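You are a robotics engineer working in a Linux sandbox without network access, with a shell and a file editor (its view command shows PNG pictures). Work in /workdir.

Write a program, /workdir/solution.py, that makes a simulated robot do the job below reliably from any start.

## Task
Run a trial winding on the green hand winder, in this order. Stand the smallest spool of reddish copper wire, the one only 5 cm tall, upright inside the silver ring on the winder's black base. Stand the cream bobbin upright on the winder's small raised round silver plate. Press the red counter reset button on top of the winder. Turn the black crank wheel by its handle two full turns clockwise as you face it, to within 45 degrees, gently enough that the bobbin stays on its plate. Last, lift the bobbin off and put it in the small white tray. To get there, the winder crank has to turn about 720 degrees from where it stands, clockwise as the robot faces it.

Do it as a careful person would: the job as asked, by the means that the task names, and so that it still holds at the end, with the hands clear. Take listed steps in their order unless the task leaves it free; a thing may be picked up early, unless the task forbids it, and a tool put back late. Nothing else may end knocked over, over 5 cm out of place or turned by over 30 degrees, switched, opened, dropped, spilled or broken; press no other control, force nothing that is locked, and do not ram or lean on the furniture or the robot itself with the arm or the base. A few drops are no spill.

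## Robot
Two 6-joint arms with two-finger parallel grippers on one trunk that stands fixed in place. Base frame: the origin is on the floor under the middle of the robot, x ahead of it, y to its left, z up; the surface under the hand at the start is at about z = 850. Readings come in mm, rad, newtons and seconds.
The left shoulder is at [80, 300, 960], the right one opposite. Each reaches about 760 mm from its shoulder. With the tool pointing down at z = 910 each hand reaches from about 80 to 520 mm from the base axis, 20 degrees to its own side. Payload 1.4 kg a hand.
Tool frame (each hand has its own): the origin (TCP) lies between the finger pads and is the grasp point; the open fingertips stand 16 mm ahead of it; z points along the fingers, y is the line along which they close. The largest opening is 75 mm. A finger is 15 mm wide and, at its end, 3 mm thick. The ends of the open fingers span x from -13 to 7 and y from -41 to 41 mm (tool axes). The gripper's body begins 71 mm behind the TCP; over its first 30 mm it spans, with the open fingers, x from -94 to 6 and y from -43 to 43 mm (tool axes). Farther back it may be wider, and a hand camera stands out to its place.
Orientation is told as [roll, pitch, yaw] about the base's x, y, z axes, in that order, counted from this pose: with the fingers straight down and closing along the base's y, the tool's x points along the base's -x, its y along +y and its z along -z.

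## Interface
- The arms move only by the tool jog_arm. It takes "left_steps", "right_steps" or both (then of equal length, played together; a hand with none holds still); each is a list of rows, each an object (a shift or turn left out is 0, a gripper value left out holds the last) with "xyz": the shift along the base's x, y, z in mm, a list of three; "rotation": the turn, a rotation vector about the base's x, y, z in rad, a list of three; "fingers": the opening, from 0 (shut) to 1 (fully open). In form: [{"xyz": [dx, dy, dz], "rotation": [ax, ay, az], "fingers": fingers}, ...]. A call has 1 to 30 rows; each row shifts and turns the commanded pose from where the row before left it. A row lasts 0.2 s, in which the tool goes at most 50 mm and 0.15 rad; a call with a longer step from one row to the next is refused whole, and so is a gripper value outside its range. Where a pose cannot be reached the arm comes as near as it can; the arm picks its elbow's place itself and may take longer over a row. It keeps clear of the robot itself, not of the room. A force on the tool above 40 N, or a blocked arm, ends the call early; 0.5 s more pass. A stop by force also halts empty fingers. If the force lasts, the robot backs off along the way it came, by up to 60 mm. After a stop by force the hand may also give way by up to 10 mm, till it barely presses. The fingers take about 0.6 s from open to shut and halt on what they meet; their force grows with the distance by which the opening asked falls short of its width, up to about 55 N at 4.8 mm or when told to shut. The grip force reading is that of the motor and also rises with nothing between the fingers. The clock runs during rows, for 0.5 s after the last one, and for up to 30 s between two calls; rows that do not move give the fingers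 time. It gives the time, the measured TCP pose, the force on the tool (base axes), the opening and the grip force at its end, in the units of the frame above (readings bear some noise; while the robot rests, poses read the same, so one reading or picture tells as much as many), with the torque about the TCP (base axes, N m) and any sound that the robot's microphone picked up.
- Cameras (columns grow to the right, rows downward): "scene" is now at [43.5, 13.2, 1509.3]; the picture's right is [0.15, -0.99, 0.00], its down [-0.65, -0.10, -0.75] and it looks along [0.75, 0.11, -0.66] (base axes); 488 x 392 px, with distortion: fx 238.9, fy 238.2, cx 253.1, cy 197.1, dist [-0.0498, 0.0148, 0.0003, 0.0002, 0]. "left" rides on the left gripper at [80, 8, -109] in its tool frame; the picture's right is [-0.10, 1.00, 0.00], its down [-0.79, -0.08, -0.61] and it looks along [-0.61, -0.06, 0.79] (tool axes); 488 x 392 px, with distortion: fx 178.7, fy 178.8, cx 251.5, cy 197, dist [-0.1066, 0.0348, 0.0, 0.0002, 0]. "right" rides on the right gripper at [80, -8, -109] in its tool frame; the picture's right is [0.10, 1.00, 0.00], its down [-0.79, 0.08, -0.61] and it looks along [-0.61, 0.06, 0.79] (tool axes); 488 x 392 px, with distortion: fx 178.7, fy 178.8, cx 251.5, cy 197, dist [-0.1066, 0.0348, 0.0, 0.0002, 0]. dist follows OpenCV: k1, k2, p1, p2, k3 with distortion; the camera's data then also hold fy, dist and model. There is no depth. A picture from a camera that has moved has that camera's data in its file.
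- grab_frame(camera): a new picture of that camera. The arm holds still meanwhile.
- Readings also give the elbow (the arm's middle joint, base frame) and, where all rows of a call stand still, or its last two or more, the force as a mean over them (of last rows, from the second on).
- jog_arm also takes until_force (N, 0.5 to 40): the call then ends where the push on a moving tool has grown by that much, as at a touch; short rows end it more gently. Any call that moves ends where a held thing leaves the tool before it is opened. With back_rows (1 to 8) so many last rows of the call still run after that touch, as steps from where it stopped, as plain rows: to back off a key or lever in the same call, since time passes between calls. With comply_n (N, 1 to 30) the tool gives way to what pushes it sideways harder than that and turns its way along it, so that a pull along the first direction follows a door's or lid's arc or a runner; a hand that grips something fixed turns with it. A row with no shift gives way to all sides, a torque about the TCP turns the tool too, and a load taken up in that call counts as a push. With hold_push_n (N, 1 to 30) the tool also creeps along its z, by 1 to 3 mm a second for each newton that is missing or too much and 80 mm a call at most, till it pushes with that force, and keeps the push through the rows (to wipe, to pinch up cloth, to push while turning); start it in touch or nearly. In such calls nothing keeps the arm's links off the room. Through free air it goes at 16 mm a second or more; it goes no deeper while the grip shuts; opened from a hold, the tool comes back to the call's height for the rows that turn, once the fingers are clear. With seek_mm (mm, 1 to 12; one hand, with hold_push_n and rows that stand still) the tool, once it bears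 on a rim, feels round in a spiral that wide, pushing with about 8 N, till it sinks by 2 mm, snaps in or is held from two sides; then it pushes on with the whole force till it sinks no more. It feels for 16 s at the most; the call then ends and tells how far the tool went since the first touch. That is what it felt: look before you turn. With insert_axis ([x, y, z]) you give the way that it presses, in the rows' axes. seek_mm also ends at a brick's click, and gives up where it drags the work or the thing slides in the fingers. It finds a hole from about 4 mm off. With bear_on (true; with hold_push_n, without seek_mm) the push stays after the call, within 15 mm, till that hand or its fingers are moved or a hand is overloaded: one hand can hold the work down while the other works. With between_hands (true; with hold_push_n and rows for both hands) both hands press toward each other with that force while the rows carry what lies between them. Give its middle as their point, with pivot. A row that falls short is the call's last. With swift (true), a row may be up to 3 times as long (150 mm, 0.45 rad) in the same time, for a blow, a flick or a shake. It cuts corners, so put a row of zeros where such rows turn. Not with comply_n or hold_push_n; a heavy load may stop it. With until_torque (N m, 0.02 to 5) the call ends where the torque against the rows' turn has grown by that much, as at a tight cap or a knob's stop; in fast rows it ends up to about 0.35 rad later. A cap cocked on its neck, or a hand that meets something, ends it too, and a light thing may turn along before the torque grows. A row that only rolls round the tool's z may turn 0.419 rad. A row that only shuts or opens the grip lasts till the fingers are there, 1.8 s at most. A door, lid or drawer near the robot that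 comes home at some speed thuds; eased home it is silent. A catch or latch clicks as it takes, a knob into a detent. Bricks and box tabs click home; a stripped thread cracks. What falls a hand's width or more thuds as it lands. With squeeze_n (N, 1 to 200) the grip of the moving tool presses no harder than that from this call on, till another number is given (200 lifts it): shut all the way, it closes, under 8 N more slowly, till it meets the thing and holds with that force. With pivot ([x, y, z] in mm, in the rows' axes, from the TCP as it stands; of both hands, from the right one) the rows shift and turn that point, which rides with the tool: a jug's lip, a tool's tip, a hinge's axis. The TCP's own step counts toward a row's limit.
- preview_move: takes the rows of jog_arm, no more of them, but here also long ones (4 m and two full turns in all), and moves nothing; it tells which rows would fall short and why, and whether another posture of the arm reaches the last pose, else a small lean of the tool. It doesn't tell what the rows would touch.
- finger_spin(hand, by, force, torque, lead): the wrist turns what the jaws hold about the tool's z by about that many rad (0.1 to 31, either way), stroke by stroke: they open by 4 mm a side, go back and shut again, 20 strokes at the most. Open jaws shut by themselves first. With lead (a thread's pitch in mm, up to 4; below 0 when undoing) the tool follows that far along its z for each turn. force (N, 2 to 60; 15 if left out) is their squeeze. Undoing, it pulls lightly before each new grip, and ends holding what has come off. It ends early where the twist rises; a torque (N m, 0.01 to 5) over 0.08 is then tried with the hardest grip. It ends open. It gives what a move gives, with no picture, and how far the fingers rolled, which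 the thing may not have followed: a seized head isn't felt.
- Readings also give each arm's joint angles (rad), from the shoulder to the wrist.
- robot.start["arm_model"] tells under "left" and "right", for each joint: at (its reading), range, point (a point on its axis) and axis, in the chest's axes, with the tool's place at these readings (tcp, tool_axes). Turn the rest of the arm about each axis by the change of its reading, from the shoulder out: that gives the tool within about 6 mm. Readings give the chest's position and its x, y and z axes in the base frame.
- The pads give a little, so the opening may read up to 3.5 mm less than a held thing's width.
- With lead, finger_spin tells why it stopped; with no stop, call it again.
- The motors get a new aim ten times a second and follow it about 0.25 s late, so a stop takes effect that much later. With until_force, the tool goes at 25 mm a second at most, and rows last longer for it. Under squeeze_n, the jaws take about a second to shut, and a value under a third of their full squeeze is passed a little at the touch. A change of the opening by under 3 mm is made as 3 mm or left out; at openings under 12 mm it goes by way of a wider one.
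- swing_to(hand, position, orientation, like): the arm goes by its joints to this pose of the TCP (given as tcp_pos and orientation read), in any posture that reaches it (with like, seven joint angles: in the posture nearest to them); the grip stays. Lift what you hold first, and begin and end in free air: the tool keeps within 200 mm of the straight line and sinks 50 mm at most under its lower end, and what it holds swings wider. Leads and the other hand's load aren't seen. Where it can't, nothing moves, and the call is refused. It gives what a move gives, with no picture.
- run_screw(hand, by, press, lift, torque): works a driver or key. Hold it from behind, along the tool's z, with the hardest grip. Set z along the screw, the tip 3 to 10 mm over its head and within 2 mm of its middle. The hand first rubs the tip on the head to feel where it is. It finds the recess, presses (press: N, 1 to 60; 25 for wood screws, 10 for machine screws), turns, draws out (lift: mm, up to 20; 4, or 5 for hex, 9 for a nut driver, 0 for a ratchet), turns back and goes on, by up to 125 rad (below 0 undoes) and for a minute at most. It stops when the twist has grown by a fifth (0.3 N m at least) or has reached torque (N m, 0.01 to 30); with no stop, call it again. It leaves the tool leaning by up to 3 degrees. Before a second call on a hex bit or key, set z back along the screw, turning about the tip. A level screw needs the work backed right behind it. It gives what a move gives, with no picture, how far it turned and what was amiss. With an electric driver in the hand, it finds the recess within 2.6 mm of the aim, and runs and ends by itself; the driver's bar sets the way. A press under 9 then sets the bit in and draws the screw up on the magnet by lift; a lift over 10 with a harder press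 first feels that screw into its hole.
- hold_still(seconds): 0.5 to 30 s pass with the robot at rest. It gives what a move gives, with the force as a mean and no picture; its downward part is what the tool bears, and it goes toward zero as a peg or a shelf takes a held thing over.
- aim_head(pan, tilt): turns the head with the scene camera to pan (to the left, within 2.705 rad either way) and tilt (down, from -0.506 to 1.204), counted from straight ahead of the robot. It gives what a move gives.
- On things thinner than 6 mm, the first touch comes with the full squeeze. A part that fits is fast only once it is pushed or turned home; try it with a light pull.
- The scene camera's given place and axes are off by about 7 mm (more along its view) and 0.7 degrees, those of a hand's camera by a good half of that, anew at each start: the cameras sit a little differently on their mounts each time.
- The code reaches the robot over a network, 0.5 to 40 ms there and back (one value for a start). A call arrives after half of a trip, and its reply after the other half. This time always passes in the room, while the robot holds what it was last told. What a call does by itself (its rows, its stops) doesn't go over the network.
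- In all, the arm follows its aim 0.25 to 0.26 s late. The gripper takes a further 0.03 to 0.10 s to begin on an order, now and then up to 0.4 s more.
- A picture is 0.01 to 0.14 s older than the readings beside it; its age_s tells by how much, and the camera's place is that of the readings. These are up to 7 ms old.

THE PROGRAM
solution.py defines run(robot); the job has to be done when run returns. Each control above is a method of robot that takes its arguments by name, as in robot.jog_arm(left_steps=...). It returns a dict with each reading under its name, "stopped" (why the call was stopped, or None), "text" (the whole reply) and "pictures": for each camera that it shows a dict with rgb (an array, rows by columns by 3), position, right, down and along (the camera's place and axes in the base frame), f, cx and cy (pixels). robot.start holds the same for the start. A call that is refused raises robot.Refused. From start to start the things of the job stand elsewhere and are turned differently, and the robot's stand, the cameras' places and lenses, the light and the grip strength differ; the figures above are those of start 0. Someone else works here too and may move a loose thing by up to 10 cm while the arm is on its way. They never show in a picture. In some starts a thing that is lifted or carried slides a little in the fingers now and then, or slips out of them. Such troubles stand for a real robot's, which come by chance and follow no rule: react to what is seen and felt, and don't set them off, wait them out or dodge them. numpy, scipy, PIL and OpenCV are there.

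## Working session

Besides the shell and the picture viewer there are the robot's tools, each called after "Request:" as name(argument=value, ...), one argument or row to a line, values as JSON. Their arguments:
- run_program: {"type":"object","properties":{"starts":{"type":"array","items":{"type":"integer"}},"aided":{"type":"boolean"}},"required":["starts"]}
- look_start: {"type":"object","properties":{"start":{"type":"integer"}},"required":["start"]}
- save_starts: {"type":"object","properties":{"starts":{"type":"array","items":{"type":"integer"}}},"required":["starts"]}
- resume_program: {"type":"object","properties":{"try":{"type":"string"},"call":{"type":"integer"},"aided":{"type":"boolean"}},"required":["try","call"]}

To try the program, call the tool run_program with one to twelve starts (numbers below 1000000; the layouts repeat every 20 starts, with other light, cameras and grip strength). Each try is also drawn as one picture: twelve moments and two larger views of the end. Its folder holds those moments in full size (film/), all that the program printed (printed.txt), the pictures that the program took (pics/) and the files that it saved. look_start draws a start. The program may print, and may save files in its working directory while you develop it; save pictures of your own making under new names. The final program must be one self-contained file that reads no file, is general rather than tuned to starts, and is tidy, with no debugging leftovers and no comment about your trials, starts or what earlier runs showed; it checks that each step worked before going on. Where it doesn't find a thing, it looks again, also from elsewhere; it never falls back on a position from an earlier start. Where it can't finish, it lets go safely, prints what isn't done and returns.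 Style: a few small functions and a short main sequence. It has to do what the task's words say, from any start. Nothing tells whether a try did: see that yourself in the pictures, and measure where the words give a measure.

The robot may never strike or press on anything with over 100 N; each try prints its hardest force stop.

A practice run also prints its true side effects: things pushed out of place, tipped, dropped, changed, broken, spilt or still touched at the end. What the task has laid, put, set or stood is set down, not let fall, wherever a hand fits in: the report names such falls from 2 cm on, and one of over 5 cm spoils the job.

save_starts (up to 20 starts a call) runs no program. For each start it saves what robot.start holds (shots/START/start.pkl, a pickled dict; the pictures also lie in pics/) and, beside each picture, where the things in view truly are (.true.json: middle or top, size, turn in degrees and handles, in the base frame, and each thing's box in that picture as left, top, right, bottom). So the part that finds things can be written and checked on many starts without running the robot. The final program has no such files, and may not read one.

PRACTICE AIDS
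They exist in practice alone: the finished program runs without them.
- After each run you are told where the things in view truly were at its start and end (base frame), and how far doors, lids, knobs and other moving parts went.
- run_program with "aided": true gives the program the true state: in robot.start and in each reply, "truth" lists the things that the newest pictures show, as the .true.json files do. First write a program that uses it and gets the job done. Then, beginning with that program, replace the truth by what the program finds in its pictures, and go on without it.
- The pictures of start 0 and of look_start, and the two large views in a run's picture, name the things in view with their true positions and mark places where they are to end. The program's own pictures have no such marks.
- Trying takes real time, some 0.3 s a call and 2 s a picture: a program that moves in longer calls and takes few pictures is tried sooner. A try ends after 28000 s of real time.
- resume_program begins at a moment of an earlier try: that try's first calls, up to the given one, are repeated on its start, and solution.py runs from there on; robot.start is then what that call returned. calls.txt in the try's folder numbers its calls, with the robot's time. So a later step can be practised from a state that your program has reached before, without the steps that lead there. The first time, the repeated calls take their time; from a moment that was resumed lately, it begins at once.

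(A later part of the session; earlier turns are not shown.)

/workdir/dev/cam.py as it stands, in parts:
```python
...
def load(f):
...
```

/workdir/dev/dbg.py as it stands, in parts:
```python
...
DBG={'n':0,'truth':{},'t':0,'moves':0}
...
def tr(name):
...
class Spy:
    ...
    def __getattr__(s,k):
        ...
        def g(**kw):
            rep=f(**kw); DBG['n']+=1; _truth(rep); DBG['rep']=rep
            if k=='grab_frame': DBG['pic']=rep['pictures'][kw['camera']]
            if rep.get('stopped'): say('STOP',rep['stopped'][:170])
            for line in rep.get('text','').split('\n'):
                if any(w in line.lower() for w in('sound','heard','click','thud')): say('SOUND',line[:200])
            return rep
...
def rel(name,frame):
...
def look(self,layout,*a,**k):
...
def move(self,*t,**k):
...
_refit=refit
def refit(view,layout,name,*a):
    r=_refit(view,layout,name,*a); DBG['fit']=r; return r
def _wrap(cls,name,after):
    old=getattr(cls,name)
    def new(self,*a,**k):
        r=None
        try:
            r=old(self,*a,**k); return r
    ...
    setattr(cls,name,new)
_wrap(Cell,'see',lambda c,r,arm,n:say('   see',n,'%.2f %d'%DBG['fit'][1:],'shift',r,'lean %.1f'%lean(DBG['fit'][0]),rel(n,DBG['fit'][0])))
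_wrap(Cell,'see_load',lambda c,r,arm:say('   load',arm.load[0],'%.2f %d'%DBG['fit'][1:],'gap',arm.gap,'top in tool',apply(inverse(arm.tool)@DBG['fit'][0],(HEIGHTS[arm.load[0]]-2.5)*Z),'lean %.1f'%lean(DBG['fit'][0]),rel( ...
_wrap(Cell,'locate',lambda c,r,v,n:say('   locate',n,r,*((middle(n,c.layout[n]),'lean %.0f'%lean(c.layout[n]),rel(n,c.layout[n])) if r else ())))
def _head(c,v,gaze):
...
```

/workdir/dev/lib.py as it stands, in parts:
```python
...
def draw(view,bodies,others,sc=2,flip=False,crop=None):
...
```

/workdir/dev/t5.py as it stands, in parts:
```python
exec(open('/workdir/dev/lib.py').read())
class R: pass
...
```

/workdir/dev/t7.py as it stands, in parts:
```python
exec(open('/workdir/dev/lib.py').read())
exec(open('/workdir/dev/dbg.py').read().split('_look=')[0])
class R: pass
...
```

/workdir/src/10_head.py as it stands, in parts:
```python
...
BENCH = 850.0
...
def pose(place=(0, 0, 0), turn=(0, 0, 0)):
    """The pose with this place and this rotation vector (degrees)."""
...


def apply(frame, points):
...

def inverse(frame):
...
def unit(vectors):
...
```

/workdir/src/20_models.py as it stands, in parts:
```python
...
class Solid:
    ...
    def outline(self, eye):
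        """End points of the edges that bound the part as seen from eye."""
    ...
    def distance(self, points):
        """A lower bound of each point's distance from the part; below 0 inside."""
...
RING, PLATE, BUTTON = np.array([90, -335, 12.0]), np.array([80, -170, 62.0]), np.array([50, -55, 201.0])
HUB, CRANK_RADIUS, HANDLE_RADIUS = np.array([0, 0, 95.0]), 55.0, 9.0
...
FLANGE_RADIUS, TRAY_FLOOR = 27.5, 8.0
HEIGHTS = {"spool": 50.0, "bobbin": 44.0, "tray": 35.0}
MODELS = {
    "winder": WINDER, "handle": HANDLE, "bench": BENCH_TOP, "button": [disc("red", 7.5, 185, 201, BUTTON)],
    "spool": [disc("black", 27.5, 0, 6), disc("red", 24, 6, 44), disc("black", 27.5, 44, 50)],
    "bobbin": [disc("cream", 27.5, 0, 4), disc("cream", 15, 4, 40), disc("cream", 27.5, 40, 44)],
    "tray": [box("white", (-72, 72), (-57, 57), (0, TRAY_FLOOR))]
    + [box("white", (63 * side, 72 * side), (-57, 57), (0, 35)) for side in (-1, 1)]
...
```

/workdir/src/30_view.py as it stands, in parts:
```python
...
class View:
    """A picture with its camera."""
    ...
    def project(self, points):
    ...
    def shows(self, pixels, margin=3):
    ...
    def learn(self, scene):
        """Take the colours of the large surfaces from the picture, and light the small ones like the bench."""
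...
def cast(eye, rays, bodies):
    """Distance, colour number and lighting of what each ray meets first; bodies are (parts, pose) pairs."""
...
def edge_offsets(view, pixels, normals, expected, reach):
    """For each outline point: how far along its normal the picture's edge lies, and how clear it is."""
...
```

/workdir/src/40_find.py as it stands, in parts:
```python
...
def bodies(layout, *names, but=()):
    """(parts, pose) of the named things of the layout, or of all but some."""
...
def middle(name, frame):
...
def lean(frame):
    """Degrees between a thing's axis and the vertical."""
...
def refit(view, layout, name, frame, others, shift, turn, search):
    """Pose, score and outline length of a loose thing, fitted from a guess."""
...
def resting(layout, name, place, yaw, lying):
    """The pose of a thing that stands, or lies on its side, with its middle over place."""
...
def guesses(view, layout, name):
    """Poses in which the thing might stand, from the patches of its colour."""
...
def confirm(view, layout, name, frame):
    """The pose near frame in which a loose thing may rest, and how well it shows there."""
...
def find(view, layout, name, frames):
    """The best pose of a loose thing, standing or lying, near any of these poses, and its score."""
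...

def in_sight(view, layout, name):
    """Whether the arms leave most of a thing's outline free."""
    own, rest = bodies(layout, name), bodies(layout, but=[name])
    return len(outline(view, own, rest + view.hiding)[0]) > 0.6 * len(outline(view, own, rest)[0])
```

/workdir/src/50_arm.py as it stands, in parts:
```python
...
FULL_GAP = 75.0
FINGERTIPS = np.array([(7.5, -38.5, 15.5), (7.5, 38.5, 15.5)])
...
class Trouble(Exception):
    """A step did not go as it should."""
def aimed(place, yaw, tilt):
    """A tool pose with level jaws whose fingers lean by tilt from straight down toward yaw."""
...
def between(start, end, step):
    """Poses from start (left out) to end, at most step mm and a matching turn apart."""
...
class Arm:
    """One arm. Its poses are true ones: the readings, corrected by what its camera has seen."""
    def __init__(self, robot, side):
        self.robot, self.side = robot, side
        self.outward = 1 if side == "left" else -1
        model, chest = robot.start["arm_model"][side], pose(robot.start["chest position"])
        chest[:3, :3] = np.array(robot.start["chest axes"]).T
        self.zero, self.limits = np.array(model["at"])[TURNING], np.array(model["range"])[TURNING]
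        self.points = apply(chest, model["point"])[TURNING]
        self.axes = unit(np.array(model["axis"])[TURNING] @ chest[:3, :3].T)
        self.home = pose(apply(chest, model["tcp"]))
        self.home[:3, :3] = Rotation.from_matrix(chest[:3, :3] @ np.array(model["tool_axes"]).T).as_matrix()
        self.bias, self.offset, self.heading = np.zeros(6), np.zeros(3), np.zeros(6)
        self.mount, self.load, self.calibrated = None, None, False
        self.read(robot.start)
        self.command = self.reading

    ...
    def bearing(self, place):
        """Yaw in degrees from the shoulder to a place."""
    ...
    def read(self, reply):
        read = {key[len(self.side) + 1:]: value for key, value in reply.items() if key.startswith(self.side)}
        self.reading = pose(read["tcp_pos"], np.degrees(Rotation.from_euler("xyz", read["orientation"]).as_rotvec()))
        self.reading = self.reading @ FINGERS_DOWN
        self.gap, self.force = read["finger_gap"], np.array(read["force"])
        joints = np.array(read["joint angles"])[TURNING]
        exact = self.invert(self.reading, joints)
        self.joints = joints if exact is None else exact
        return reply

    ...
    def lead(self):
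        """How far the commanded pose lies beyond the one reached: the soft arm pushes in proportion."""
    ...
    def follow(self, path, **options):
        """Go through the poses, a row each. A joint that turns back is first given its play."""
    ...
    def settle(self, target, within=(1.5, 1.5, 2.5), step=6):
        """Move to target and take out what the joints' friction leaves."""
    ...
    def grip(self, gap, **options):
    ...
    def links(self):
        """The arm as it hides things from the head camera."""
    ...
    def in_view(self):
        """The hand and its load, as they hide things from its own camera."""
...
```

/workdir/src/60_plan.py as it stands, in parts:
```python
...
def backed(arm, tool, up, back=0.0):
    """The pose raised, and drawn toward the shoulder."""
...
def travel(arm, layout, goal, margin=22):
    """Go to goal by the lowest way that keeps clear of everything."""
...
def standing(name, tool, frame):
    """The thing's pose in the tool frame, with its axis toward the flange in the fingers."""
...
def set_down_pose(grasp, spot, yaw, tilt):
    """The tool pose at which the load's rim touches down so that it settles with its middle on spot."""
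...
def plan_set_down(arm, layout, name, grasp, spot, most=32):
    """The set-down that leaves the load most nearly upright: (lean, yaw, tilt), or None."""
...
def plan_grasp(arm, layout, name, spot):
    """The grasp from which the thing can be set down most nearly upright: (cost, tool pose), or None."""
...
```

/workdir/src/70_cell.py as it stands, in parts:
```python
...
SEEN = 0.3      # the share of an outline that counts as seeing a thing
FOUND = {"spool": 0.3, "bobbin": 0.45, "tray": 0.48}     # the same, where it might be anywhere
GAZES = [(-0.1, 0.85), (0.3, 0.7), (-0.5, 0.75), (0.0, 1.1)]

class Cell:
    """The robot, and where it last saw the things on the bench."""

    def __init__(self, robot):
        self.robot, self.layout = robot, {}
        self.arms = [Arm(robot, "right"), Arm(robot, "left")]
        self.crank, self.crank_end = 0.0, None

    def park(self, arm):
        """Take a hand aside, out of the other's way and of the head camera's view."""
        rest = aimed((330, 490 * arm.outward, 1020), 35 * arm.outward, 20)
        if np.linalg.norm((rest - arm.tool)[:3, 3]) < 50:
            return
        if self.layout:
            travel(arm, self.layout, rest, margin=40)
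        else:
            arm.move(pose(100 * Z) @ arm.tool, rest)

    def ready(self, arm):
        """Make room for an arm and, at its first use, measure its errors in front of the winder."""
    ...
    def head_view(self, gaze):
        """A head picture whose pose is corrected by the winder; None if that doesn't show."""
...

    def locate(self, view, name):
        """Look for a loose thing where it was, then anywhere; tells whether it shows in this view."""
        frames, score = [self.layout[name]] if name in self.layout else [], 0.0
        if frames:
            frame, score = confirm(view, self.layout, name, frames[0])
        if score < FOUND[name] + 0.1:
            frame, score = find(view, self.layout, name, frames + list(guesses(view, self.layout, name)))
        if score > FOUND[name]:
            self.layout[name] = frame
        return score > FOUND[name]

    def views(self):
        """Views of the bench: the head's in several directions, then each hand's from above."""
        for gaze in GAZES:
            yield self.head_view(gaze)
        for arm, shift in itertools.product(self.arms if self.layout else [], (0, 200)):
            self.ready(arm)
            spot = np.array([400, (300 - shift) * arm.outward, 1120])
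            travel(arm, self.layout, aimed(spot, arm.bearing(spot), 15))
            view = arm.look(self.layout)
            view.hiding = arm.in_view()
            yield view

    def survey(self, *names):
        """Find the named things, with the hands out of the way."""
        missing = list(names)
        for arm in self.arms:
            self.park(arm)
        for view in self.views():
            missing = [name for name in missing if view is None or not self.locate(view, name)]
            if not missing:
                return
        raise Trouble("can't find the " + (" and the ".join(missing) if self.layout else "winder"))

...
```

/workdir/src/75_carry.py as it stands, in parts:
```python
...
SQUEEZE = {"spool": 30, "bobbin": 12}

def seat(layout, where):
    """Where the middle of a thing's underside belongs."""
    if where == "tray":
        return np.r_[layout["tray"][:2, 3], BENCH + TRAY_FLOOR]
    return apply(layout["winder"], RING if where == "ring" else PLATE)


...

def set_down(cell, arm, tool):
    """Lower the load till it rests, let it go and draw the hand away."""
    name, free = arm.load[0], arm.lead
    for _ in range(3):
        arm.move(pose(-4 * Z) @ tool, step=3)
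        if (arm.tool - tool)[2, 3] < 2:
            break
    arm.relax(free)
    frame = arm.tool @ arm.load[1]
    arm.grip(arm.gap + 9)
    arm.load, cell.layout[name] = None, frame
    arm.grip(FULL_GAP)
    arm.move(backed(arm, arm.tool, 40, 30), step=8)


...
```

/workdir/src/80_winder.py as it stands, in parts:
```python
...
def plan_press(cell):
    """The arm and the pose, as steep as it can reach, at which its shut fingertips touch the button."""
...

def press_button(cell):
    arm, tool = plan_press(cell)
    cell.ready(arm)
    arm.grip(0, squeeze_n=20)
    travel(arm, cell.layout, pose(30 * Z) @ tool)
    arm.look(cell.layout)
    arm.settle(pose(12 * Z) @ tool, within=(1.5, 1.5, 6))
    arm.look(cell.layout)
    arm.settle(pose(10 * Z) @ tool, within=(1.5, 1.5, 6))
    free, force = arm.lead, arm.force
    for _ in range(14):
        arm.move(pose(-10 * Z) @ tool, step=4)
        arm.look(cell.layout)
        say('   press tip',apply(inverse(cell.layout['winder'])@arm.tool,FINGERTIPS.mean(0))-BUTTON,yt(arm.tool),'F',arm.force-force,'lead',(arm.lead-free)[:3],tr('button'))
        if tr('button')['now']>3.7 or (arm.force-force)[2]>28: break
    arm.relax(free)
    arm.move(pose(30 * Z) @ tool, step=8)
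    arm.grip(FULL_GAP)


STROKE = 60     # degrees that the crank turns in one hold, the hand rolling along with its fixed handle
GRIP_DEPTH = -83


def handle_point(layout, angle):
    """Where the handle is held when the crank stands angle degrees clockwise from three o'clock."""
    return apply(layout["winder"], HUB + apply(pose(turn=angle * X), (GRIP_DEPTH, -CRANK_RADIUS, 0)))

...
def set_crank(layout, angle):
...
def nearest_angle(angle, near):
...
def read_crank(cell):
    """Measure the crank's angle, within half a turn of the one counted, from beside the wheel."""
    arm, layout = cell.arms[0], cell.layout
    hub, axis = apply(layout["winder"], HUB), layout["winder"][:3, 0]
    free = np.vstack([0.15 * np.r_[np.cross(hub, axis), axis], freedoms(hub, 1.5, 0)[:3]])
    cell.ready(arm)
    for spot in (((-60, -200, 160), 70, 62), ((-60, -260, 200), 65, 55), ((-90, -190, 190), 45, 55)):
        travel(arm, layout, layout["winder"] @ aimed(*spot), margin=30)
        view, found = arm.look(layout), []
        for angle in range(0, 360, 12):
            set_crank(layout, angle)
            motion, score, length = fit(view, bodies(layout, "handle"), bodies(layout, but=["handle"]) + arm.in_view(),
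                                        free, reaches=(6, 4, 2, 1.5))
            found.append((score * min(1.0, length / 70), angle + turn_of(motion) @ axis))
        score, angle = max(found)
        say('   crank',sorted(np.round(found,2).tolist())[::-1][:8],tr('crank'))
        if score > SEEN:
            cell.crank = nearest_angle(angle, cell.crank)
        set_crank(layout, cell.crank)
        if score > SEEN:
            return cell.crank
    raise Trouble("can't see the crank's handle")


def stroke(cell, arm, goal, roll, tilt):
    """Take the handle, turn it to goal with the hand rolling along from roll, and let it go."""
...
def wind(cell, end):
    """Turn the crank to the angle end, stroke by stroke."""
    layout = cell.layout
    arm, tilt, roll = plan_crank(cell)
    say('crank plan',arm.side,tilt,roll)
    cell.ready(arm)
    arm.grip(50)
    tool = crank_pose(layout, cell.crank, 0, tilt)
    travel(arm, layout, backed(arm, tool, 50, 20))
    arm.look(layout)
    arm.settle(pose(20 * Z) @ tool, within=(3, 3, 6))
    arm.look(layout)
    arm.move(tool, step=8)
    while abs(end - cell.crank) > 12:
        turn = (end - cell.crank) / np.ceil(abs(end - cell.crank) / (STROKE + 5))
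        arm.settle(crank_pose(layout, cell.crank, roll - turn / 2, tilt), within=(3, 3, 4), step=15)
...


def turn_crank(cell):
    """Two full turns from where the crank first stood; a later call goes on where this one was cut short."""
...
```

View /workdir/dev/a.png

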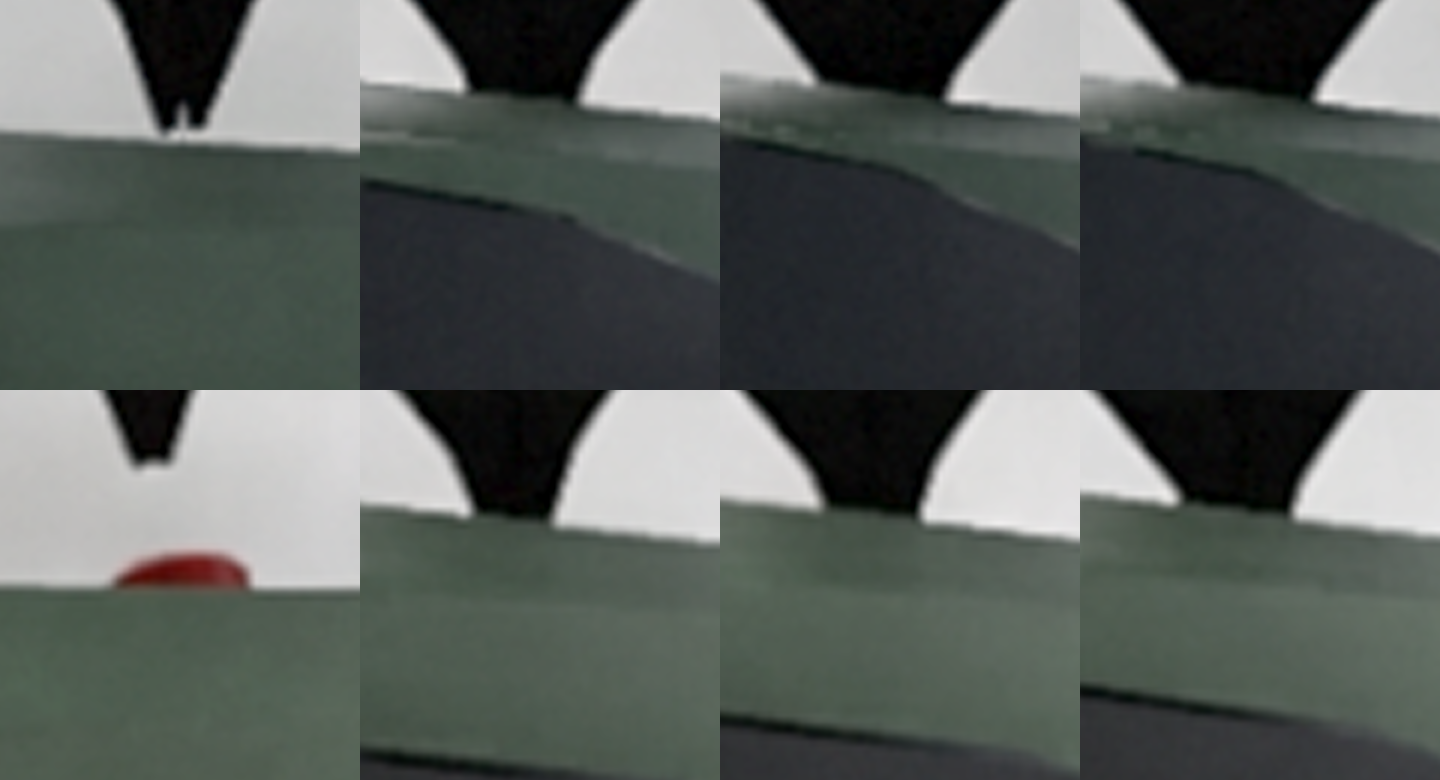

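```bash
cd /workdir; cat > dev/h1.py <<'E'
"head dumps: python3 dev/h1.py name run:n ..."
exec(open('/workdir/dev/lib.py').read())
class R: pass
r=R(); r.start=pickle.load(open('/workdir/shots/0/start.pkl','rb'))
ims=[]; name=sys.argv[1]
for a in sys.argv[2:]:
    run,n=a.split(':'); d=pickle.load(open(f'/workdir/runs/{run}/head{int(n):03d}.pkl','rb'))
    v=View(d['pic']); v.pose=d['pose']; L=d['layout']; arms=[Arm(r,'right'),Arm(r,'left')]
    for arm,st in zip(arms,d['arms']): arm.joints,arm.bias,arm.offset,arm.gap,arm.load=st
    v.hiding=[b for a in arms for b in a.links()]; v.learn(bodies(L)+v.hiding)
    G=list(guesses(v,L,name)); print('guesses',[g[:3,3] for g in G])
    if name in L: f,sc=confirm(v,L,name,L[name]); print('confirm',sc,middle(name,f),in_sight(v,L,name))
    f,sc=find(v,L,name,G+([L[name]] if name in L else [])); print('find',sc,middle(name,f),lean(f),[t['centre'] for k,t in d['truth'].items() if name in k and 'centre' in t])
    pts,out,ex=outline(v,[(MODELS[name],f)],bodies(L,but=[name])+v.hiding,1.5); print('length',1.5*len(pts),'size',v.focal[0]/np.linalg.norm(f[:3,3]-v.eye))
    px=v.project(pts); off,cl=edge_offsets(v,px,unit(v.project(pts+out)-px),ex,1.5)
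    S=10; im=draw(v,[],[],S)
    for p,c,o in zip((px+.5)*S-.5,cl,off):
        c=min(1,1.4*c*np.exp(-.5*o*o)); cv2.circle(im,(int(p[0]),int(p[1])),3,(0,int(255*c),int(255*(1-c))),-1)
    c=(v.project(middle(name,f))*S).astype(int); im=np.pad(im,((200,200),(200,200),(0,0)))
    ims.append(np.hstack([cv2.resize(draw(v,[],[],1),(498,400)),im[c[1]:c[1]+400,c[0]:c[0]+400]]))
cv2.imwrite('/workdir/dev/a.png',np.vstack(ims))
E
python3 dev/h1.py spool 012_start0:52 012_start1:47
```

```text
guesses [array([ 593.4, -654.4,  850. ])]
confirm 0.0 [ 738.7 -237.5  887. ] True
find 0.2273950556577425 [ 574.7 -657.4  877.5] 89.99947325279797 [[737.0, -232.0, 887.0]]
length 70.5 size 0.22455170603253877
guesses []
confirm 0.0 [ 696.1 -286.1  887. ] True
find 0.27133352082543477 [ 700.9 -284.3  889.5] 89.99512326232934 [[691.0, -283.0, 887.0]]
length 37.5 size 0.2700626039969474
```

View /workdir/dev/a.png

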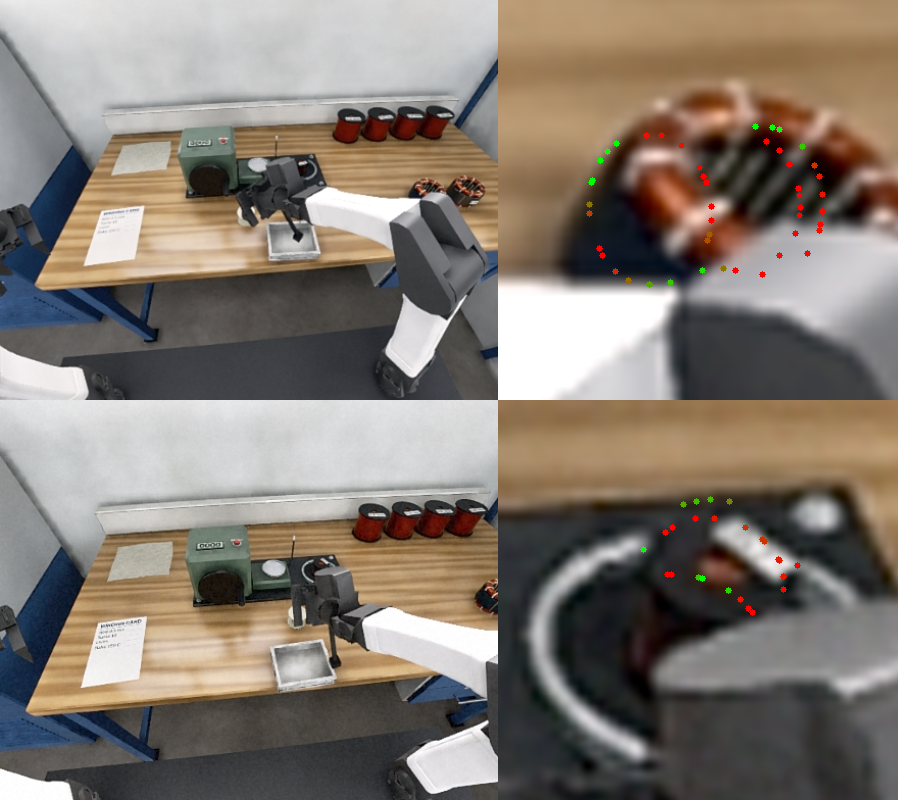

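```bash
cd /workdir; python3 - <<'E'
p='/workdir/src/40_find.py'; s=open(p).read()
s=s[:s.index('def in_sight')]+'''def in_sight(view, layout, name):
    """Whether the arms leave most of a thing free to be seen."""
    corners = np.concatenate([apply(layout[name], part.ends[:, 0]) for part in MODELS[name]])
    return np.isinf(cast(view.eye, unit(corners - view.eye), view.hiding)[0]).mean() > 0.7
'''
open(p,'w').write(s)

p='/workdir/src/50_arm.py'; s=open(p).read()
s=s.replace('''self.mount, self.load, self.calibrated = None, None, False''','''self.mount, self.load, self.calibrated, self.clicked = None, None, False, False''')
s=s.replace('''        self.gap, self.force = read["finger_gap"], np.array(read["force"])
''','''        self.gap, self.force = read["finger_gap"], np.array(read["force"])
        self.clicked |= "click" in str(reply.get("heard"))
''')
open(p,'w').write(s)

p='/workdir/src/70_cell.py'; s=open(p).read()
s=s.replace('''        self.crank, self.crank_end = 0.0, None
''','''        self.placed, self.done, self.crank, self.crank_end = set(), set(), 0.0, None

    def holder(self, name):
        return next((arm for arm in self.arms if arm.load and arm.load[0] == name), None)
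''')
a=s.index('    def locate('); b=s.index('    def views(')
s=s[:a]+'''    def locate(self, view, name, within=np.inf):
        """Look for a loose thing where it was, then within a distance of there; tells whether it shows."""
        known, score = self.layout.get(name), 0.0
        if known is not None:
            frame, score = confirm(view, self.layout, name, known)
        if score < FOUND[name] + 0.1:
            frames = list(guesses(view, self.layout, name))
            if known is not None:
                frames = [known] + [frame for frame in frames if np.linalg.norm((frame - known)[:2, 3]) < within]
            frame, score = find(view, self.layout, name, frames)
        if score > FOUND[name]:
            self.layout[name] = frame
        return score > FOUND[name]

'''+s[b:]
a=s.index('    def survey(')
s=s[:a]+'''    def survey(self):
        """With the hands out of the way, find the loose things that are neither held nor seen to be placed."""
        missing = [name for name in ("tray", "spool", "bobbin") if name not in self.placed and not self.holder(name)]
        for arm in self.arms:
            self.park(arm)
        for within in (300, np.inf):
            for view in self.views():
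                missing = [name for name in missing if view is None or not self.locate(view, name, within)]
                if not missing:
                    return
        raise Trouble("can't find the " + (" and the ".join(missing) if self.layout else "winder"))

    def glance(self):
        """Note loose things that have been moved, as far as the arms let the head camera see them."""
        view = self.head_view(GAZES[0])
        for name in HEIGHTS:
            if view is not None and name not in self.placed and in_sight(view, self.layout, name):
                known = self.layout[name]
                if self.locate(view, name, 150) and np.linalg.norm((self.layout[name] - known)[:3, 3]) < 8:
                    self.layout[name] = known

    def see(self, arm, name):
        """Measure a thing with the hand's camera; gives its shift from where it was thought to be."""
        view = arm.look(self.layout)
        view.hiding = arm.in_view()
        frame, score, length = refit(view, self.layout, name, self.layout[name], view.hiding, (9, 9, 5), (2, 2, 6), 14)
        if score < SEEN or length < 60:
            self.placed.discard(name)
            self.locate(view, name, 150)
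            raise Trouble(f"the {name} is not where it was")
        shift, self.layout[name] = middle(name, frame) - middle(name, self.layout[name]), frame
        return shift

    def see_load(self, arm):
        """Measure how the load sits in the fingers."""
        name, grasp = arm.load
        view = arm.look(self.layout)
        frame, score, _ = refit(view, self.layout, name, arm.tool @ grasp, arm.in_view()[:1], 7, 14, 14)
        if score < SEEN or arm.gap < 25:
            raise Trouble(f"the {name} is not in the fingers as it was")
        arm.load = name, inverse(arm.tool) @ frame
'''
open(p,'w').write(s)

p='/workdir/src/75_carry.py'; s=open(p).read()
a=s.index('def seat('); b=s.index('def set_down(')
s=s[:a]+'''def seat(layout, name, where):
    """Where the middle of a thing's underside belongs; on the bench, that is a free spot in easy reach."""
    if where == "tray":
        return np.r_[layout["tray"][:2, 3], BENCH + TRAY_FLOOR]
    if where != "bench":
        return apply(layout["winder"], RING if where == "ring" else PLATE)
    spots = np.array([(x, y, BENCH) for x in (430, 470, 510) for y in range(-320, 161, 40)], float)
    room = np.min([part.distance(apply(inverse(frame), spots + 20 * Z))
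                   for parts, frame in bodies(layout, but=[name, "bench"]) for part in parts], axis=0)
    return spots[np.argmax(np.minimum(room, 110) - 0.1 * np.abs(spots[:, 1] + 60))]


def is_seated(layout, name, where):
    if where == "tray":
        return (np.abs(apply(inverse(layout["tray"]), middle(name, layout[name]))) < [50, 35, 45]).all()
    offset = middle(name, layout[name]) - seat(layout, name, where) - HEIGHTS[name] / 2 * Z
    return lean(layout[name]) < 4 and np.linalg.norm(offset[:2]) < (22 if where == "ring" else 8) and abs(offset[2]) < 5


def choose_grasp(cell, name, where):
    """The better hand and its grasp, for the seat or else for a halt on the bench."""
    for halt in (where, "bench"):
        plans = [(plan_grasp(arm, cell.layout, name, seat(cell.layout, name, halt)), arm) for arm in cell.arms]
        plans = [(plan[0] + 4 * (not arm.calibrated), arm, plan[1]) for plan, arm in plans if plan]
        if plans:
            return min(plans, key=lambda plan: plan[0])[1:]
    raise Trouble(f"no hand can take the {name}")


def approach(cell, name, where):
    """Bring a hand near a thing, till all is seen to stay put; gives the arm and its grasp."""
    layout = cell.layout
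    for _ in range(5):
        arm, tool = choose_grasp(cell, name, where)
        calibrated, before = arm.calibrated, dict(layout)
        cell.ready(arm)
        if calibrated:
            travel(arm, layout, backed(arm, tool, 55, 45))
            cell.glance()
            if all(layout[thing] is before[thing] for thing in before):
                return arm, tool
    raise Trouble(f"the things round the {name} don't stay put")


def pick(cell, name, where):
    """Take a thing by the rim of its upper flange and lift it; gives the arm that holds it."""
    arm, tool = approach(cell, name, where)
    for height in (22, 0, 0):
        shift = cell.see(arm, name)
        if np.linalg.norm(shift) > 20:
            raise Trouble(f"the {name} has moved")
        tool = pose(shift) @ tool
        arm.settle(pose(height * Z) @ tool, within=(2.5, 2.5, 4))
    arm.grip(0, squeeze_n=SQUEEZE[name])
    if not 45 < arm.gap < 60:
        raise Trouble(f"the fingers missed the {name}")
    arm.load = name, standing(name, arm.tool, cell.layout.pop(name))
    arm.move(pose(25 * Z) @ arm.tool, step=8)
    return arm


def bring(cell, arm, where):
    """Carry the load till it hangs just over its seat, or over the bench if this hold can't reach that.

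    Gives the seat, and the tool pose at which the load touches down on it.
    """
    layout, name, plan = cell.layout, arm.load[0], None
    cell.see_load(arm)
    for height in (45, 15, 12):
        if plan is None or abs(lean(arm.tool @ arm.load[1]) - plan[0]) > 8:
            plan = plan_set_down(arm, layout, name, arm.load[1], seat(layout, name, where))
        if plan is None and where == "bench":
            raise Trouble(f"the {name} can't be set down from this hold")
        if plan is None:
            return bring(cell, arm, "bench")
        tool = set_down_pose(arm.load[1], seat(layout, name, where), *plan[1:])
        if height > 20:
            travel(arm, layout, pose(height * Z) @ tool)
            if where == "tray":
                cell.see(arm, "tray")
        else:
            arm.settle(pose(height * Z) @ tool, within=(1.5, 1.5, 7))
        cell.see_load(arm)
    spot = seat(layout, name, where)
    return spot, set_down_pose(arm.load[1], spot, *plan[1:])


def set_down(cell, arm, where):
    """Lower the load on its seat till it rests, let it go, draw the hand away and see how it stands."""
    spot, tool = bring(cell, arm, where)
    name, free = arm.load[0], arm.lead
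    for _ in range(3):
        arm.move(pose(-4 * Z) @ tool, step=3)
        if (arm.tool - tool)[2, 3] < 2:
            break
    arm.relax(free)
    arm.grip(arm.gap + 9)
    arm.load, cell.layout[name] = None, pose(spot)
    arm.grip(FULL_GAP)
    arm.move(backed(arm, arm.tool, 40, 30), step=8)
    cell.see(arm, name)


def deliver(cell, name, where):
    """See to it that a thing stands on its seat."""
    for moves_left in (3, 2, 1, 0):
        if not cell.holder(name) and is_seated(cell.layout, name, where):
            cell.placed.add(name)
            return
        if moves_left:
            cell.placed.discard(name)
            set_down(cell, cell.holder(name) or pick(cell, name, where), where)
    raise Trouble(f"the {name} doesn't come to stand on the {where}")
'''
open(p,'w').write(s)

p='/workdir/src/80_winder.py'; s=open(p).read()
a=s.index('def press_button('); b=s.index('STROKE = 60')
s=s[:a]+'''def press_button(cell):
    """Push on the button with the shut fingertips, harder step by step, till it has clicked and is home."""
    arm, tool = plan_press(cell)
    cell.ready(arm)
    arm.grip(0, squeeze_n=20)
    travel(arm, cell.layout, pose(30 * Z) @ tool)
    for height in (12, 10):
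        arm.look(cell.layout)
        arm.settle(pose(height * Z) @ tool, within=(1.5, 1.5, 6))
    free, arm.clicked, beyond = arm.lead, False, 0
    for _ in range(16):
        beyond += arm.clicked
        stopped = arm.follow(between(arm.tool, pose(-16 * Z) @ tool, 4))
        arm.look(cell.layout)
        off = apply(arm.tool, FINGERTIPS.mean(0)) - apply(cell.layout["winder"], BUTTON)
        if stopped or beyond == 2 or np.abs(off).max() > 8:
            break
    arm.relax(free)
    if arm.clicked:
        cell.done.add("press")
    arm.move(pose(30 * Z) @ tool, step=8)
    arm.grip(FULL_GAP)
    if "press" not in cell.done:
        raise Trouble("the button didn't click")


'''+s[b:]
s=s.replace('''        for angle in range(0, 360, 12):
            set_crank(layout, angle)''','''        for angle in cell.crank + np.arange(-doubt, doubt, 12):
            set_crank(layout, angle)''')
s=s.replace('''    """Measure the crank's angle, within half a turn of the one counted, from beside the wheel."""
    arm, layout = cell.arms[0], cell.layout
''','''    """Measure the crank's angle, near the one counted, from beside the wheel."""
    arm, layout, doubt = cell.arms[0], cell.layout, 180 if cell.crank_end is None else 96
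''')
s=s.replace('''        say('   crank',sorted(np.round(found,2).tolist())[::-1][:8],tr('crank'))
        if score > SEEN:
            cell.crank = nearest_angle(angle, cell.crank)
        set_crank(layout, cell.crank)
        if score > SEEN:
            return cell.crank
''','''        rival = max(other for other, turn in found if abs(nearest_angle(turn, angle) - angle) > 40)
        set_crank(layout, cell.crank)
        if score > max(SEEN, rival + 0.08):
            cell.crank = angle
            set_crank(layout, angle)
            return angle
''')
s=s.replace('''    set_crank(layout, cell.crank)
    if stopped or arm.gap < 2 * HANDLE_RADIUS - 4 or abs(goal - cell.crank) > 30:
        raise Trouble(stopped or "the crank didn't follow the hand")
    arm.relax(free)
    arm.grip(42)
''','''    set_crank(layout, cell.crank)
    slipped = arm.gap < 2 * HANDLE_RADIUS - 4
    arm.relax(free)
    arm.grip(42)
    if stopped or slipped or abs(goal - cell.crank) > 30:
        raise Trouble(stopped or "the crank didn't follow the hand")
''')
s=s.replace('''    say('crank plan',arm.side,tilt,roll)
''','')
a=s.index('def turn_crank(')
s=s[:a]+'''def check_bobbin(cell):
    cell.see(cell.arms[0], "bobbin")
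    if not is_seated(cell.layout, "bobbin", "plate"):
        raise Trouble("the bobbin has left its plate")


def turn_crank(cell):
    """Two full turns from where the crank first stood; a later call goes on where this one was cut short."""
    angle = read_crank(cell)
    check_bobbin(cell)
    if cell.crank_end is None:
        cell.crank_end = angle + 720
    if abs(cell.crank_end - angle) > 20:
        wind(cell, cell.crank_end)
        if abs(cell.crank_end - read_crank(cell)) > 20:
            raise Trouble(f"the crank is {cell.crank_end - cell.crank:.0f} degrees short of two turns")
        check_bobbin(cell)
'''
open(p,'w').write(s)

open('/workdir/src/90_main.py','w').write('''

# ---------------------------------------------------------------- the job

ATTEMPTS = 12
STEPS = {"spool": "stand the spool in the ring", "plate": "stand the bobbin on the plate",
         "press": "press the reset button", "crank": "turn the crank twice", "tray": "put the bobbin in the tray"}


def free_hands(cell):
    """After a trouble: stop pushing, open a hand that holds no load, and draw it out of the work."""
    for arm in cell.arms:
        if not arm.calibrated or arm.tool[2, 3] > BENCH + 260 or cell.is_parked(arm):
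            continue
        if arm.lead[2] < -15:
            arm.relax(np.zeros(6))
        if arm.load and arm.gap < 25:
            name, grasp = arm.load
            arm.load, cell.layout[name] = None, resting(cell.layout, name, apply(arm.tool, grasp[:3, 3]), 0, False)
        if not arm.load:
            arm.grip(FULL_GAP)
        arm.move(pose(45 * unit(Z - 0.6 * arm.tool[:3, 2])) @ arm.tool, step=8)


def check_spool(cell):
    """Look at the spool once more, from in front of the ring."""
    arm, spot = cell.arms[0], apply(cell.layout["winder"], RING + [-80, 0, 120])
    cell.ready(arm)
    travel(arm, cell.layout, aimed(spot, arm.bearing(spot), 55))
    cell.see(arm, "spool")


def work(cell):
    """Do, in their order, the steps that are still open."""
    cell.survey()
    deliver(cell, "spool", "ring")
    cell.done.add("spool")
    if "crank" not in cell.done:
        deliver(cell, "bobbin", "plate")
        cell.done.add("plate")
        if "press" not in cell.done:
            press_button(cell)
        turn_crank(cell)
        cell.done.add("crank")
    deliver(cell, "bobbin", "tray")
    cell.done.add("tray")
    check_spool(cell)
    deliver(cell, "spool", "ring")


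def let_go(cell):
    """Put down what a hand still holds, and take the hands clear."""
    for arm in cell.arms:
        if arm.load:
            set_down(cell, arm, "bench")
        cell.park(arm)


def persist(cell, action, attempts):
    """Run an action till it ends without trouble; tells whether it did."""
    for attempt in range(attempts):
        try:
            if attempt:
                free_hands(cell)
            action(cell)
            return True
        except (Trouble, cell.robot.Refused) as trouble:
            print("Trouble:", trouble)
    return False


def run(robot):
    cell = Cell(robot)
    finished = persist(cell, work, ATTEMPTS)
    persist(cell, let_go, 3)
    if not finished:
        print("Not done:", "; ".join(text for step, text in STEPS.items() if step not in cell.done) or "the last check")
''')
p='/workdir/src/70_cell.py'; s=open(p).read()
s=s.replace('''    def park(self, arm):
        """Take a hand aside, out of the other's way and of the head camera's view."""
        rest = aimed((330, 490 * arm.outward, 1020), 35 * arm.outward, 20)
        if np.linalg.norm((rest - arm.tool)[:3, 3]) < 50:
            return
        if self.layout:
            travel(arm, self.layout, rest, margin=40)
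        else:
            arm.move(pose(100 * Z) @ arm.tool, rest)
''','''    def park(self, arm):
        """Take a hand aside, out of the other's way and of the head camera's view."""
        if is_parked(arm):
            return
        if self.layout:
            travel(arm, self.layout, rest_pose(arm), margin=40)
        else:
            arm.move(pose(100 * Z) @ arm.tool, rest_pose(arm))
''')
s=s.replace('''class Cell:''','''def rest_pose(arm):
    return aimed((330, 490 * arm.outward, 1020), 35 * arm.outward, 20)


def is_parked(arm):
    return np.linalg.norm((rest_pose(arm) - arm.tool)[:3, 3]) < 50


class Cell:''')
open(p,'w').write(s)
p='/workdir/src/90_main.py'; s=open(p).read()
s=s.replace("cell.is_parked(arm)","is_parked(arm)")
open(p,'w').write(s)

p='/workdir/dev/dbg.py'; s=open(p).read()
s=s.replace("lambda c,r,v,n:say('   locate'","lambda c,r,v,n,*w:say('   locate'")
s=s.replace("lambda c,r,arm,n:say('   see',n,'%.2f %d'%DBG['fit'][1:],'shift',r,'lean %.1f'%lean(DBG['fit'][0]),rel(n,DBG['fit'][0]))","lambda c,r,arm,n:say('   see',n,'%.2f %d'%DBG['fit'][1:],'shift',r,'lean %.1f'%lean(DBG['fit'][0]),rel(n,DBG['fit'][0]))")
s=s.replace("""    r=_refit(view,layout,name,*a); DBG['fit']=r; return r""","""    r=_refit(view,layout,name,*a)
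    if a[2]!=(15,15,1): DBG['fit']=r
    return r
_find=find
def find(view,layout,name,frames):
    r=_find(view,layout,name,frames); say('   find',name,len(frames),'%.2f'%r[1]); return r""")
s=s.replace("if any(w in line.lower() for w in('sound','heard','click','thud')): say('SOUND',line[:200])","if any(w in line.lower() for w in('sound','heard','click','thud')): say('SOUND',line[:200],repr(rep.get('heard')))")
s+='''
def _step(name):
    old=globals()[name]
    def new(cell,*a):
        say('==',name,*[x.side if isinstance(x,Arm) else x for x in a]); r=old(cell,*a)
        if name=='read_crank': say('   crank %.1f'%r,tr('crank'))
        return r
    globals()[name]=new
for _n in('deliver','pick','set_down','press_button','read_crank','wind','check_spool','free_hands','let_go'): _step(_n)
_print=print
def say(*a): _print('[%d %.0fs]'%(DBG['n'],DBG['t']),*a,file=_LOG,flush=True)
def print(*a): say('!!',*a); _print(*a)
_init=Cell.__init__
def _cinit(self,robot): DBG['cell']=self; _init(self,robot)
Cell.__init__=_cinit
_run=run
def run(robot): _run(Spy(robot))
'''
open(p,'w').write(s)
E
cat > dev/e10.py <<'E'
_relax=Arm.relax
def relax(self,lead):
    if self.gap<5:
        self.robot.aim_head(pan=0.1,tilt=0.6); self.robot.grab_frame(camera='scene'); say('   pressed',tr('button'),'lead',(self.lead-lead)[:3],self.force)
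    _relax(self,lead)
Arm.relax=relax
E
dev/build.sh dev/dbg.py dev/e10.py
```

```text
1422 solution.py
```

Request:
run_program(
  starts=[0,1,2,5],
  aided=true,
)

```text
start 0: the program ran to its end; ended at 461 s after 267 calls; force stops 0; side effects: none; picture: runs/014_start0/film.png
truly, at the start (base frame, mm): copper wire spool middle [556.0, -139.0, 875.0], turned -79.0 degrees; spool stand top [740.0, -235.0, 862.0], turned -90.0 degrees; coil bobbin middle [526.0, -12.0, 872.0], turned -2.0 degrees; winder plate top [730.0, -70.0, 912.0], turned -90.0 degrees; winder crank middle [622.0, 94.0, 945.0], turned to 0.0 degrees (shut 0.0, open 360.0); counting tray middle [423.0, -143.0, 867.0], turned 88.0 degrees; winding card middle [510.0, 410.0, 850.0], its own corners [[400.0, 476.0, 850.0], [410.0, 329.0, 850.0], [620.0, 344.0, 850.0], [610.0, 491.0, 850.0]], 100% lying open; damp stator middle [550.0, -643.0, 886.0], turned -90.0 degrees; winding spindle middle [730.0, -70.0, 908.0], turned to 0.0 degrees (shut 0.0, open 360.0)
truly, at the end (base frame, mm): copper wire spool middle [740.0, -234.0, 887.0], turned -79.0 degrees; spool stand top [740.0, -235.0, 862.0], turned -90.0 degrees; coil bobbin middle [426.0, -139.0, 877.0], turned -133.0 degrees; winder plate top [730.0, -70.0, 912.0], turned -158.0 degrees; winder crank middle [622.0, 94.0, 946.0], turned to 711.5 degrees (shut 0.0, open 360.0); counting tray middle [423.0, -143.0, 867.0], turned 88.0 degrees; winding card middle [510.0, 410.0, 850.0], its own corners [[400.0, 476.0, 850.0], [410.0, 329.0, 850.0], [620.0, 344.0, 850.0], [610.0, 491.0, 850.0]], 100% lying open; damp stator middle [550.0, -643.0, 886.0], turned -90.0 degrees; stator middle [550.0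, -793.0, 886.0], turned -90.0 degrees
truly, parts that move: winder crank turns from 0 (shut) to 360 (open) degrees: 0 at the start, 0 to 711.5 on the way, 711.5 at the end; winding spindle turns from 0 (shut) to 360 (open) degrees: 0 at the start, 0 to 5692.3 on the way, 5692.3 at the end; counter reset button slides from 0 (shut) to 4 (open) mm: -0 at the start, -0 to -0 on the way, -0 at the end

start 1: the program ran to its end; ended at 450 s after 264 calls; force stops 0; side effects: none; picture: runs/014_start1/film.png
truly, at the start (base frame, mm): copper wire spool middle [523.0, -299.0, 875.0], turned 26.0 degrees; spool stand top [690.0, -285.0, 862.0], turned -90.0 degrees; coil bobbin middle [501.0, -165.0, 872.0], turned 121.0 degrees; winder plate top [680.0, -120.0, 912.0], turned -90.0 degrees; counter reset button middle [650.0, -5.0, 1047.0], slid to -0.0 (shut 0.0, open 4.0); winder crank middle [572.0, 44.0, 945.0], turned to 0.0 degrees (shut 0.0, open 360.0); counting tray middle [349.0, -147.0, 867.0], turned 93.0 degrees; winding card middle [460.0, 360.0, 850.0], its own corners [[350.0, 426.0, 850.0], [360.0, 279.0, 850.0], [570.0, 294.0, 850.0], [560.0, 441.0, 850.0]], 100% lying open; damp stator middle [500.0, -812.0, 886.0], turned -90.0 degrees; bobbins drawer middle [499.0, -800.0, 708.0], slid to 0.0 (shut 0.0, open 390.0); wedges drawer middle [499.0, -800.0, 573.0], slid to 0.0 (shut 0.0, open 390.0); stator middle [500.0, -962.0, 886.0], turned -90.0 degrees
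truly, at the end (base frame, mm): copper wire spool middle [688.0, -283.0, 887.0], turned 27.0 degrees; spool stand top [690.0, -285.0, 862.0], turned -90.0 degrees; coil bobbin middle [357.0, -148.0, 877.0], turned 69.0 degrees; winder plate top [680.0, -120.0, 912.0], turned -117.0 degrees; counter reset button middle [650.0, -5.0, 1047.0], slid to -0.0 (shut 0.0, open 4.0); winder crank middle [572.0, 44.0, 945.0], turned to 716.7 degrees (shut 0.0, open 360.0); counting tray middle [349.0, -147.0, 867.0], turned 93.0 degrees; winding card middle [460.0, 360.0, 850.0], its own corners [[350.0, 426.0, 850.0], [360.0, 279.0, 850.0], [570.0, 294.0, 850.0], [560.0, 441.0, 850.0]], 100% lying open; damp stator middle [500.0, -812.0, 886.0], turned -90.0 degrees
truly, parts that move: counter reset button slides from 0 (shut) to 4 (open) mm: -0 at the start, -0 to 3.5 on the way, -0 at the end; winder crank turns from 0 (shut) to 360 (open) degrees: 0 at the start, 0 to 716.7 on the way, 716.7 at the end; bobbins drawer slides from 0 (shut) to 390 (open) mm: 0 at the start, 0 to 0 on the way, 0 at the end; wedges drawer slides from 0 (shut) to 390 (open) mm: 0 at the start, 0 to 0 on the way, 0 at the end; winding spindle turns from 0 (shut) to 360 (open) degrees: 0 at the start, -0.3 to 5733.5 on the way, 5733.5 at the end; drying oven switch turns from 0 (shut) to 90 (open) degrees: 0 at the start, 0 to 0 on the way, 0 at the end

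start 2: the program ran to its end; ended at 720 s after 420 calls; force stops 0; side effects: none; picture: runs/014_start2/film.png
truly, at the start (base frame, mm): copper wire spool middle [527.0, -267.0, 875.0], turned 157.0 degrees; spool stand top [740.0, -135.0, 862.0], turned -90.0 degrees; coil bobbin middle [577.0, 4.0, 872.0], turned 53.0 degrees; winder plate top [730.0, 30.0, 912.0], turned -90.0 degrees; counter reset button middle [700.0, 145.0, 1047.0], slid to -0.0 (shut 0.0, open 4.0); winder crank middle [622.0, 194.0, 945.0], turned to 0.0 degrees (shut 0.0, open 360.0); counting tray middle [406.0, -266.0, 867.0], turned 75.0 degrees; winding card middle [510.0, 510.0, 850.0], its own corners [[400.0, 576.0, 850.0], [410.0, 429.0, 850.0], [620.0, 444.0, 850.0], [610.0, 591.0, 850.0]], 100% lying open; winding spindle middle [730.0, 30.0, 908.0], turned to 0.0 degrees (shut 0.0, open 360.0)
truly, at the end (base frame, mm): copper wire spool middle [742.0, -134.0, 887.0], turned 165.0 degrees; spool stand top [740.0, -135.0, 862.0], turned -90.0 degrees; coil bobbin middle [423.0, -269.0, 877.0], turned -48.0 degrees; winder plate top [730.0, 30.0, 912.0], turned -135.0 degrees; winder crank middle [622.0, 194.0, 946.0], turned to 714.4 degrees (shut 0.0, open 360.0); counting tray middle [406.0, -266.0, 867.0], turned 75.0 degrees; winding card middle [510.0, 510.0, 850.0], its own corners [[400.0, 576.0, 850.0], [410.0, 429.0, 850.0], [620.0, 444.0, 850.0], [610.0, 591.0, 850.0]], 100% lying open; damp stator middle [550.0, -745.0, 886.0], turned -90.0 degrees; bobbins drawer middle [549.0, -650.0, 708.0], slid to 0.0 (shut 0.0, open 390.0)
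truly, parts that move: counter reset button slides from 0 (shut) to 4 (open) mm: -0 at the start, -0 to 3.5 on the way, -0 at the end; winder crank turns from 0 (shut) to 360 (open) degrees: 0 at the start, 0 to 714.4 on the way, 714.4 at the end; winding spindle turns from 0 (shut) to 360 (open) degrees: 0 at the start, 0 to 5715.2 on the way, 5715.2 at the end; bobbins drawer slides from 0 (shut) to 390 (open) mm: 0 at the start, 0 to 0 on the way, 0 at the end
Trouble: stopped in row 6 (right hand): the arm was blocked; the commanded pose is now the measured one
Trouble: stopped in row 1 (right hand): the arm was blocked; the commanded pose is now the measured one
Trouble: stopped in row 1 (right hand): the arm was blocked; the commanded pose is now the measured one
Trouble: stopped in row 2 (right hand): the arm was blocked; the commanded pose is now the measured one
Trouble: stopped in row 1 (right hand): the arm was blocked; the commanded pose is now the measured one
Trouble: stopped in row 2 (right hand): the arm was blocked; the commanded pose is now the measured one
Trouble: stopped in row 2 (right hand): the arm was blocked; the commanded pose is now the measured one
Trouble: stopped in row 5 (right hand): the arm was blocked; the commanded pose is now the measured one
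Trouble: the bobbin is not in the fingers as it was
Trouble: the bobbin is not in the fingers as it was
Trouble: the bobbin is not in the fingers as it was

start 5: the program ran to its end; ended at 494 s after 283 calls; force stops 0; side effects: none; picture: runs/014_start5/film.png
truly, at the start (base frame, mm): copper wire spool middle [502.0, 56.0, 875.0], turned 8.0 degrees; spool stand top [740.0, -135.0, 862.0], turned -90.0 degrees; coil bobbin middle [601.0, 75.0, 872.0], turned 133.0 degrees; winder plate top [730.0, 30.0, 912.0], turned -90.0 degrees; winder crank middle [622.0, 194.0, 945.0], turned to 0.0 degrees (shut 0.0, open 360.0); counting tray middle [438.0, -82.0, 867.0], turned -128.0 degrees; winding card middle [510.0, 510.0, 850.0], its own corners [[400.0, 576.0, 850.0], [410.0, 429.0, 850.0], [620.0, 444.0, 850.0], [610.0, 591.0, 850.0]], 100% lying open; damp stator middle [550.0, -566.0, 886.0], turned -90.0 degrees; bobbins drawer middle [549.0, -650.0, 708.0], slid to 0.0 (shut 0.0, open 390.0); winding spindle middle [730.0, 30.0, 908.0], turned to 0.0 degrees (shut 0.0, open 360.0)
truly, at the end (base frame, mm): copper wire spool middle [739.0, -135.0, 887.0], turned -6.0 degrees; spool stand top [740.0, -135.0, 862.0], turned -90.0 degrees; coil bobbin middle [450.0, -78.0, 877.0], turned 87.0 degrees; winder plate top [730.0, 30.0, 912.0], turned -142.0 degrees; winder crank middle [622.0, 194.0, 946.0], turned to 713.5 degrees (shut 0.0, open 360.0); counting tray middle [438.0, -82.0, 867.0], turned -128.0 degrees; winding card middle [510.0, 510.0, 850.0], its own corners [[400.0, 576.0, 850.0], [410.0, 429.0, 850.0], [620.0, 444.0, 850.0], [610.0, 591.0, 850.0]], 100% lying open; damp stator middle [550.0, -566.0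, 886.0], turned -90.0 degrees; stator middle [550.0, -716.0, 886.0], turned -90.0 degrees; bobbins drawer middle [549.0, -650.0, 708.0], slid to 0.0 (shut 0.0, open 390.0)
truly, parts that move: winder crank turns from 0 (shut) to 360 (open) degrees: 0 at the start, 0 to 713.6 on the way, 713.5 at the end; bobbins drawer slides from 0 (shut) to 390 (open) mm: 0 at the start, 0 to 0 on the way, 0 at the end; winding spindle turns from 0 (shut) to 360 (open) degrees: 0 at the start, 0 to 5708.5 on the way, 5707.9 at the end; counter reset button slides from 0 (shut) to 4 (open) mm: -0 at the start, -0 to 1.4 on the way, -0 at the end
Trouble: the fingers missed the bobbin
```

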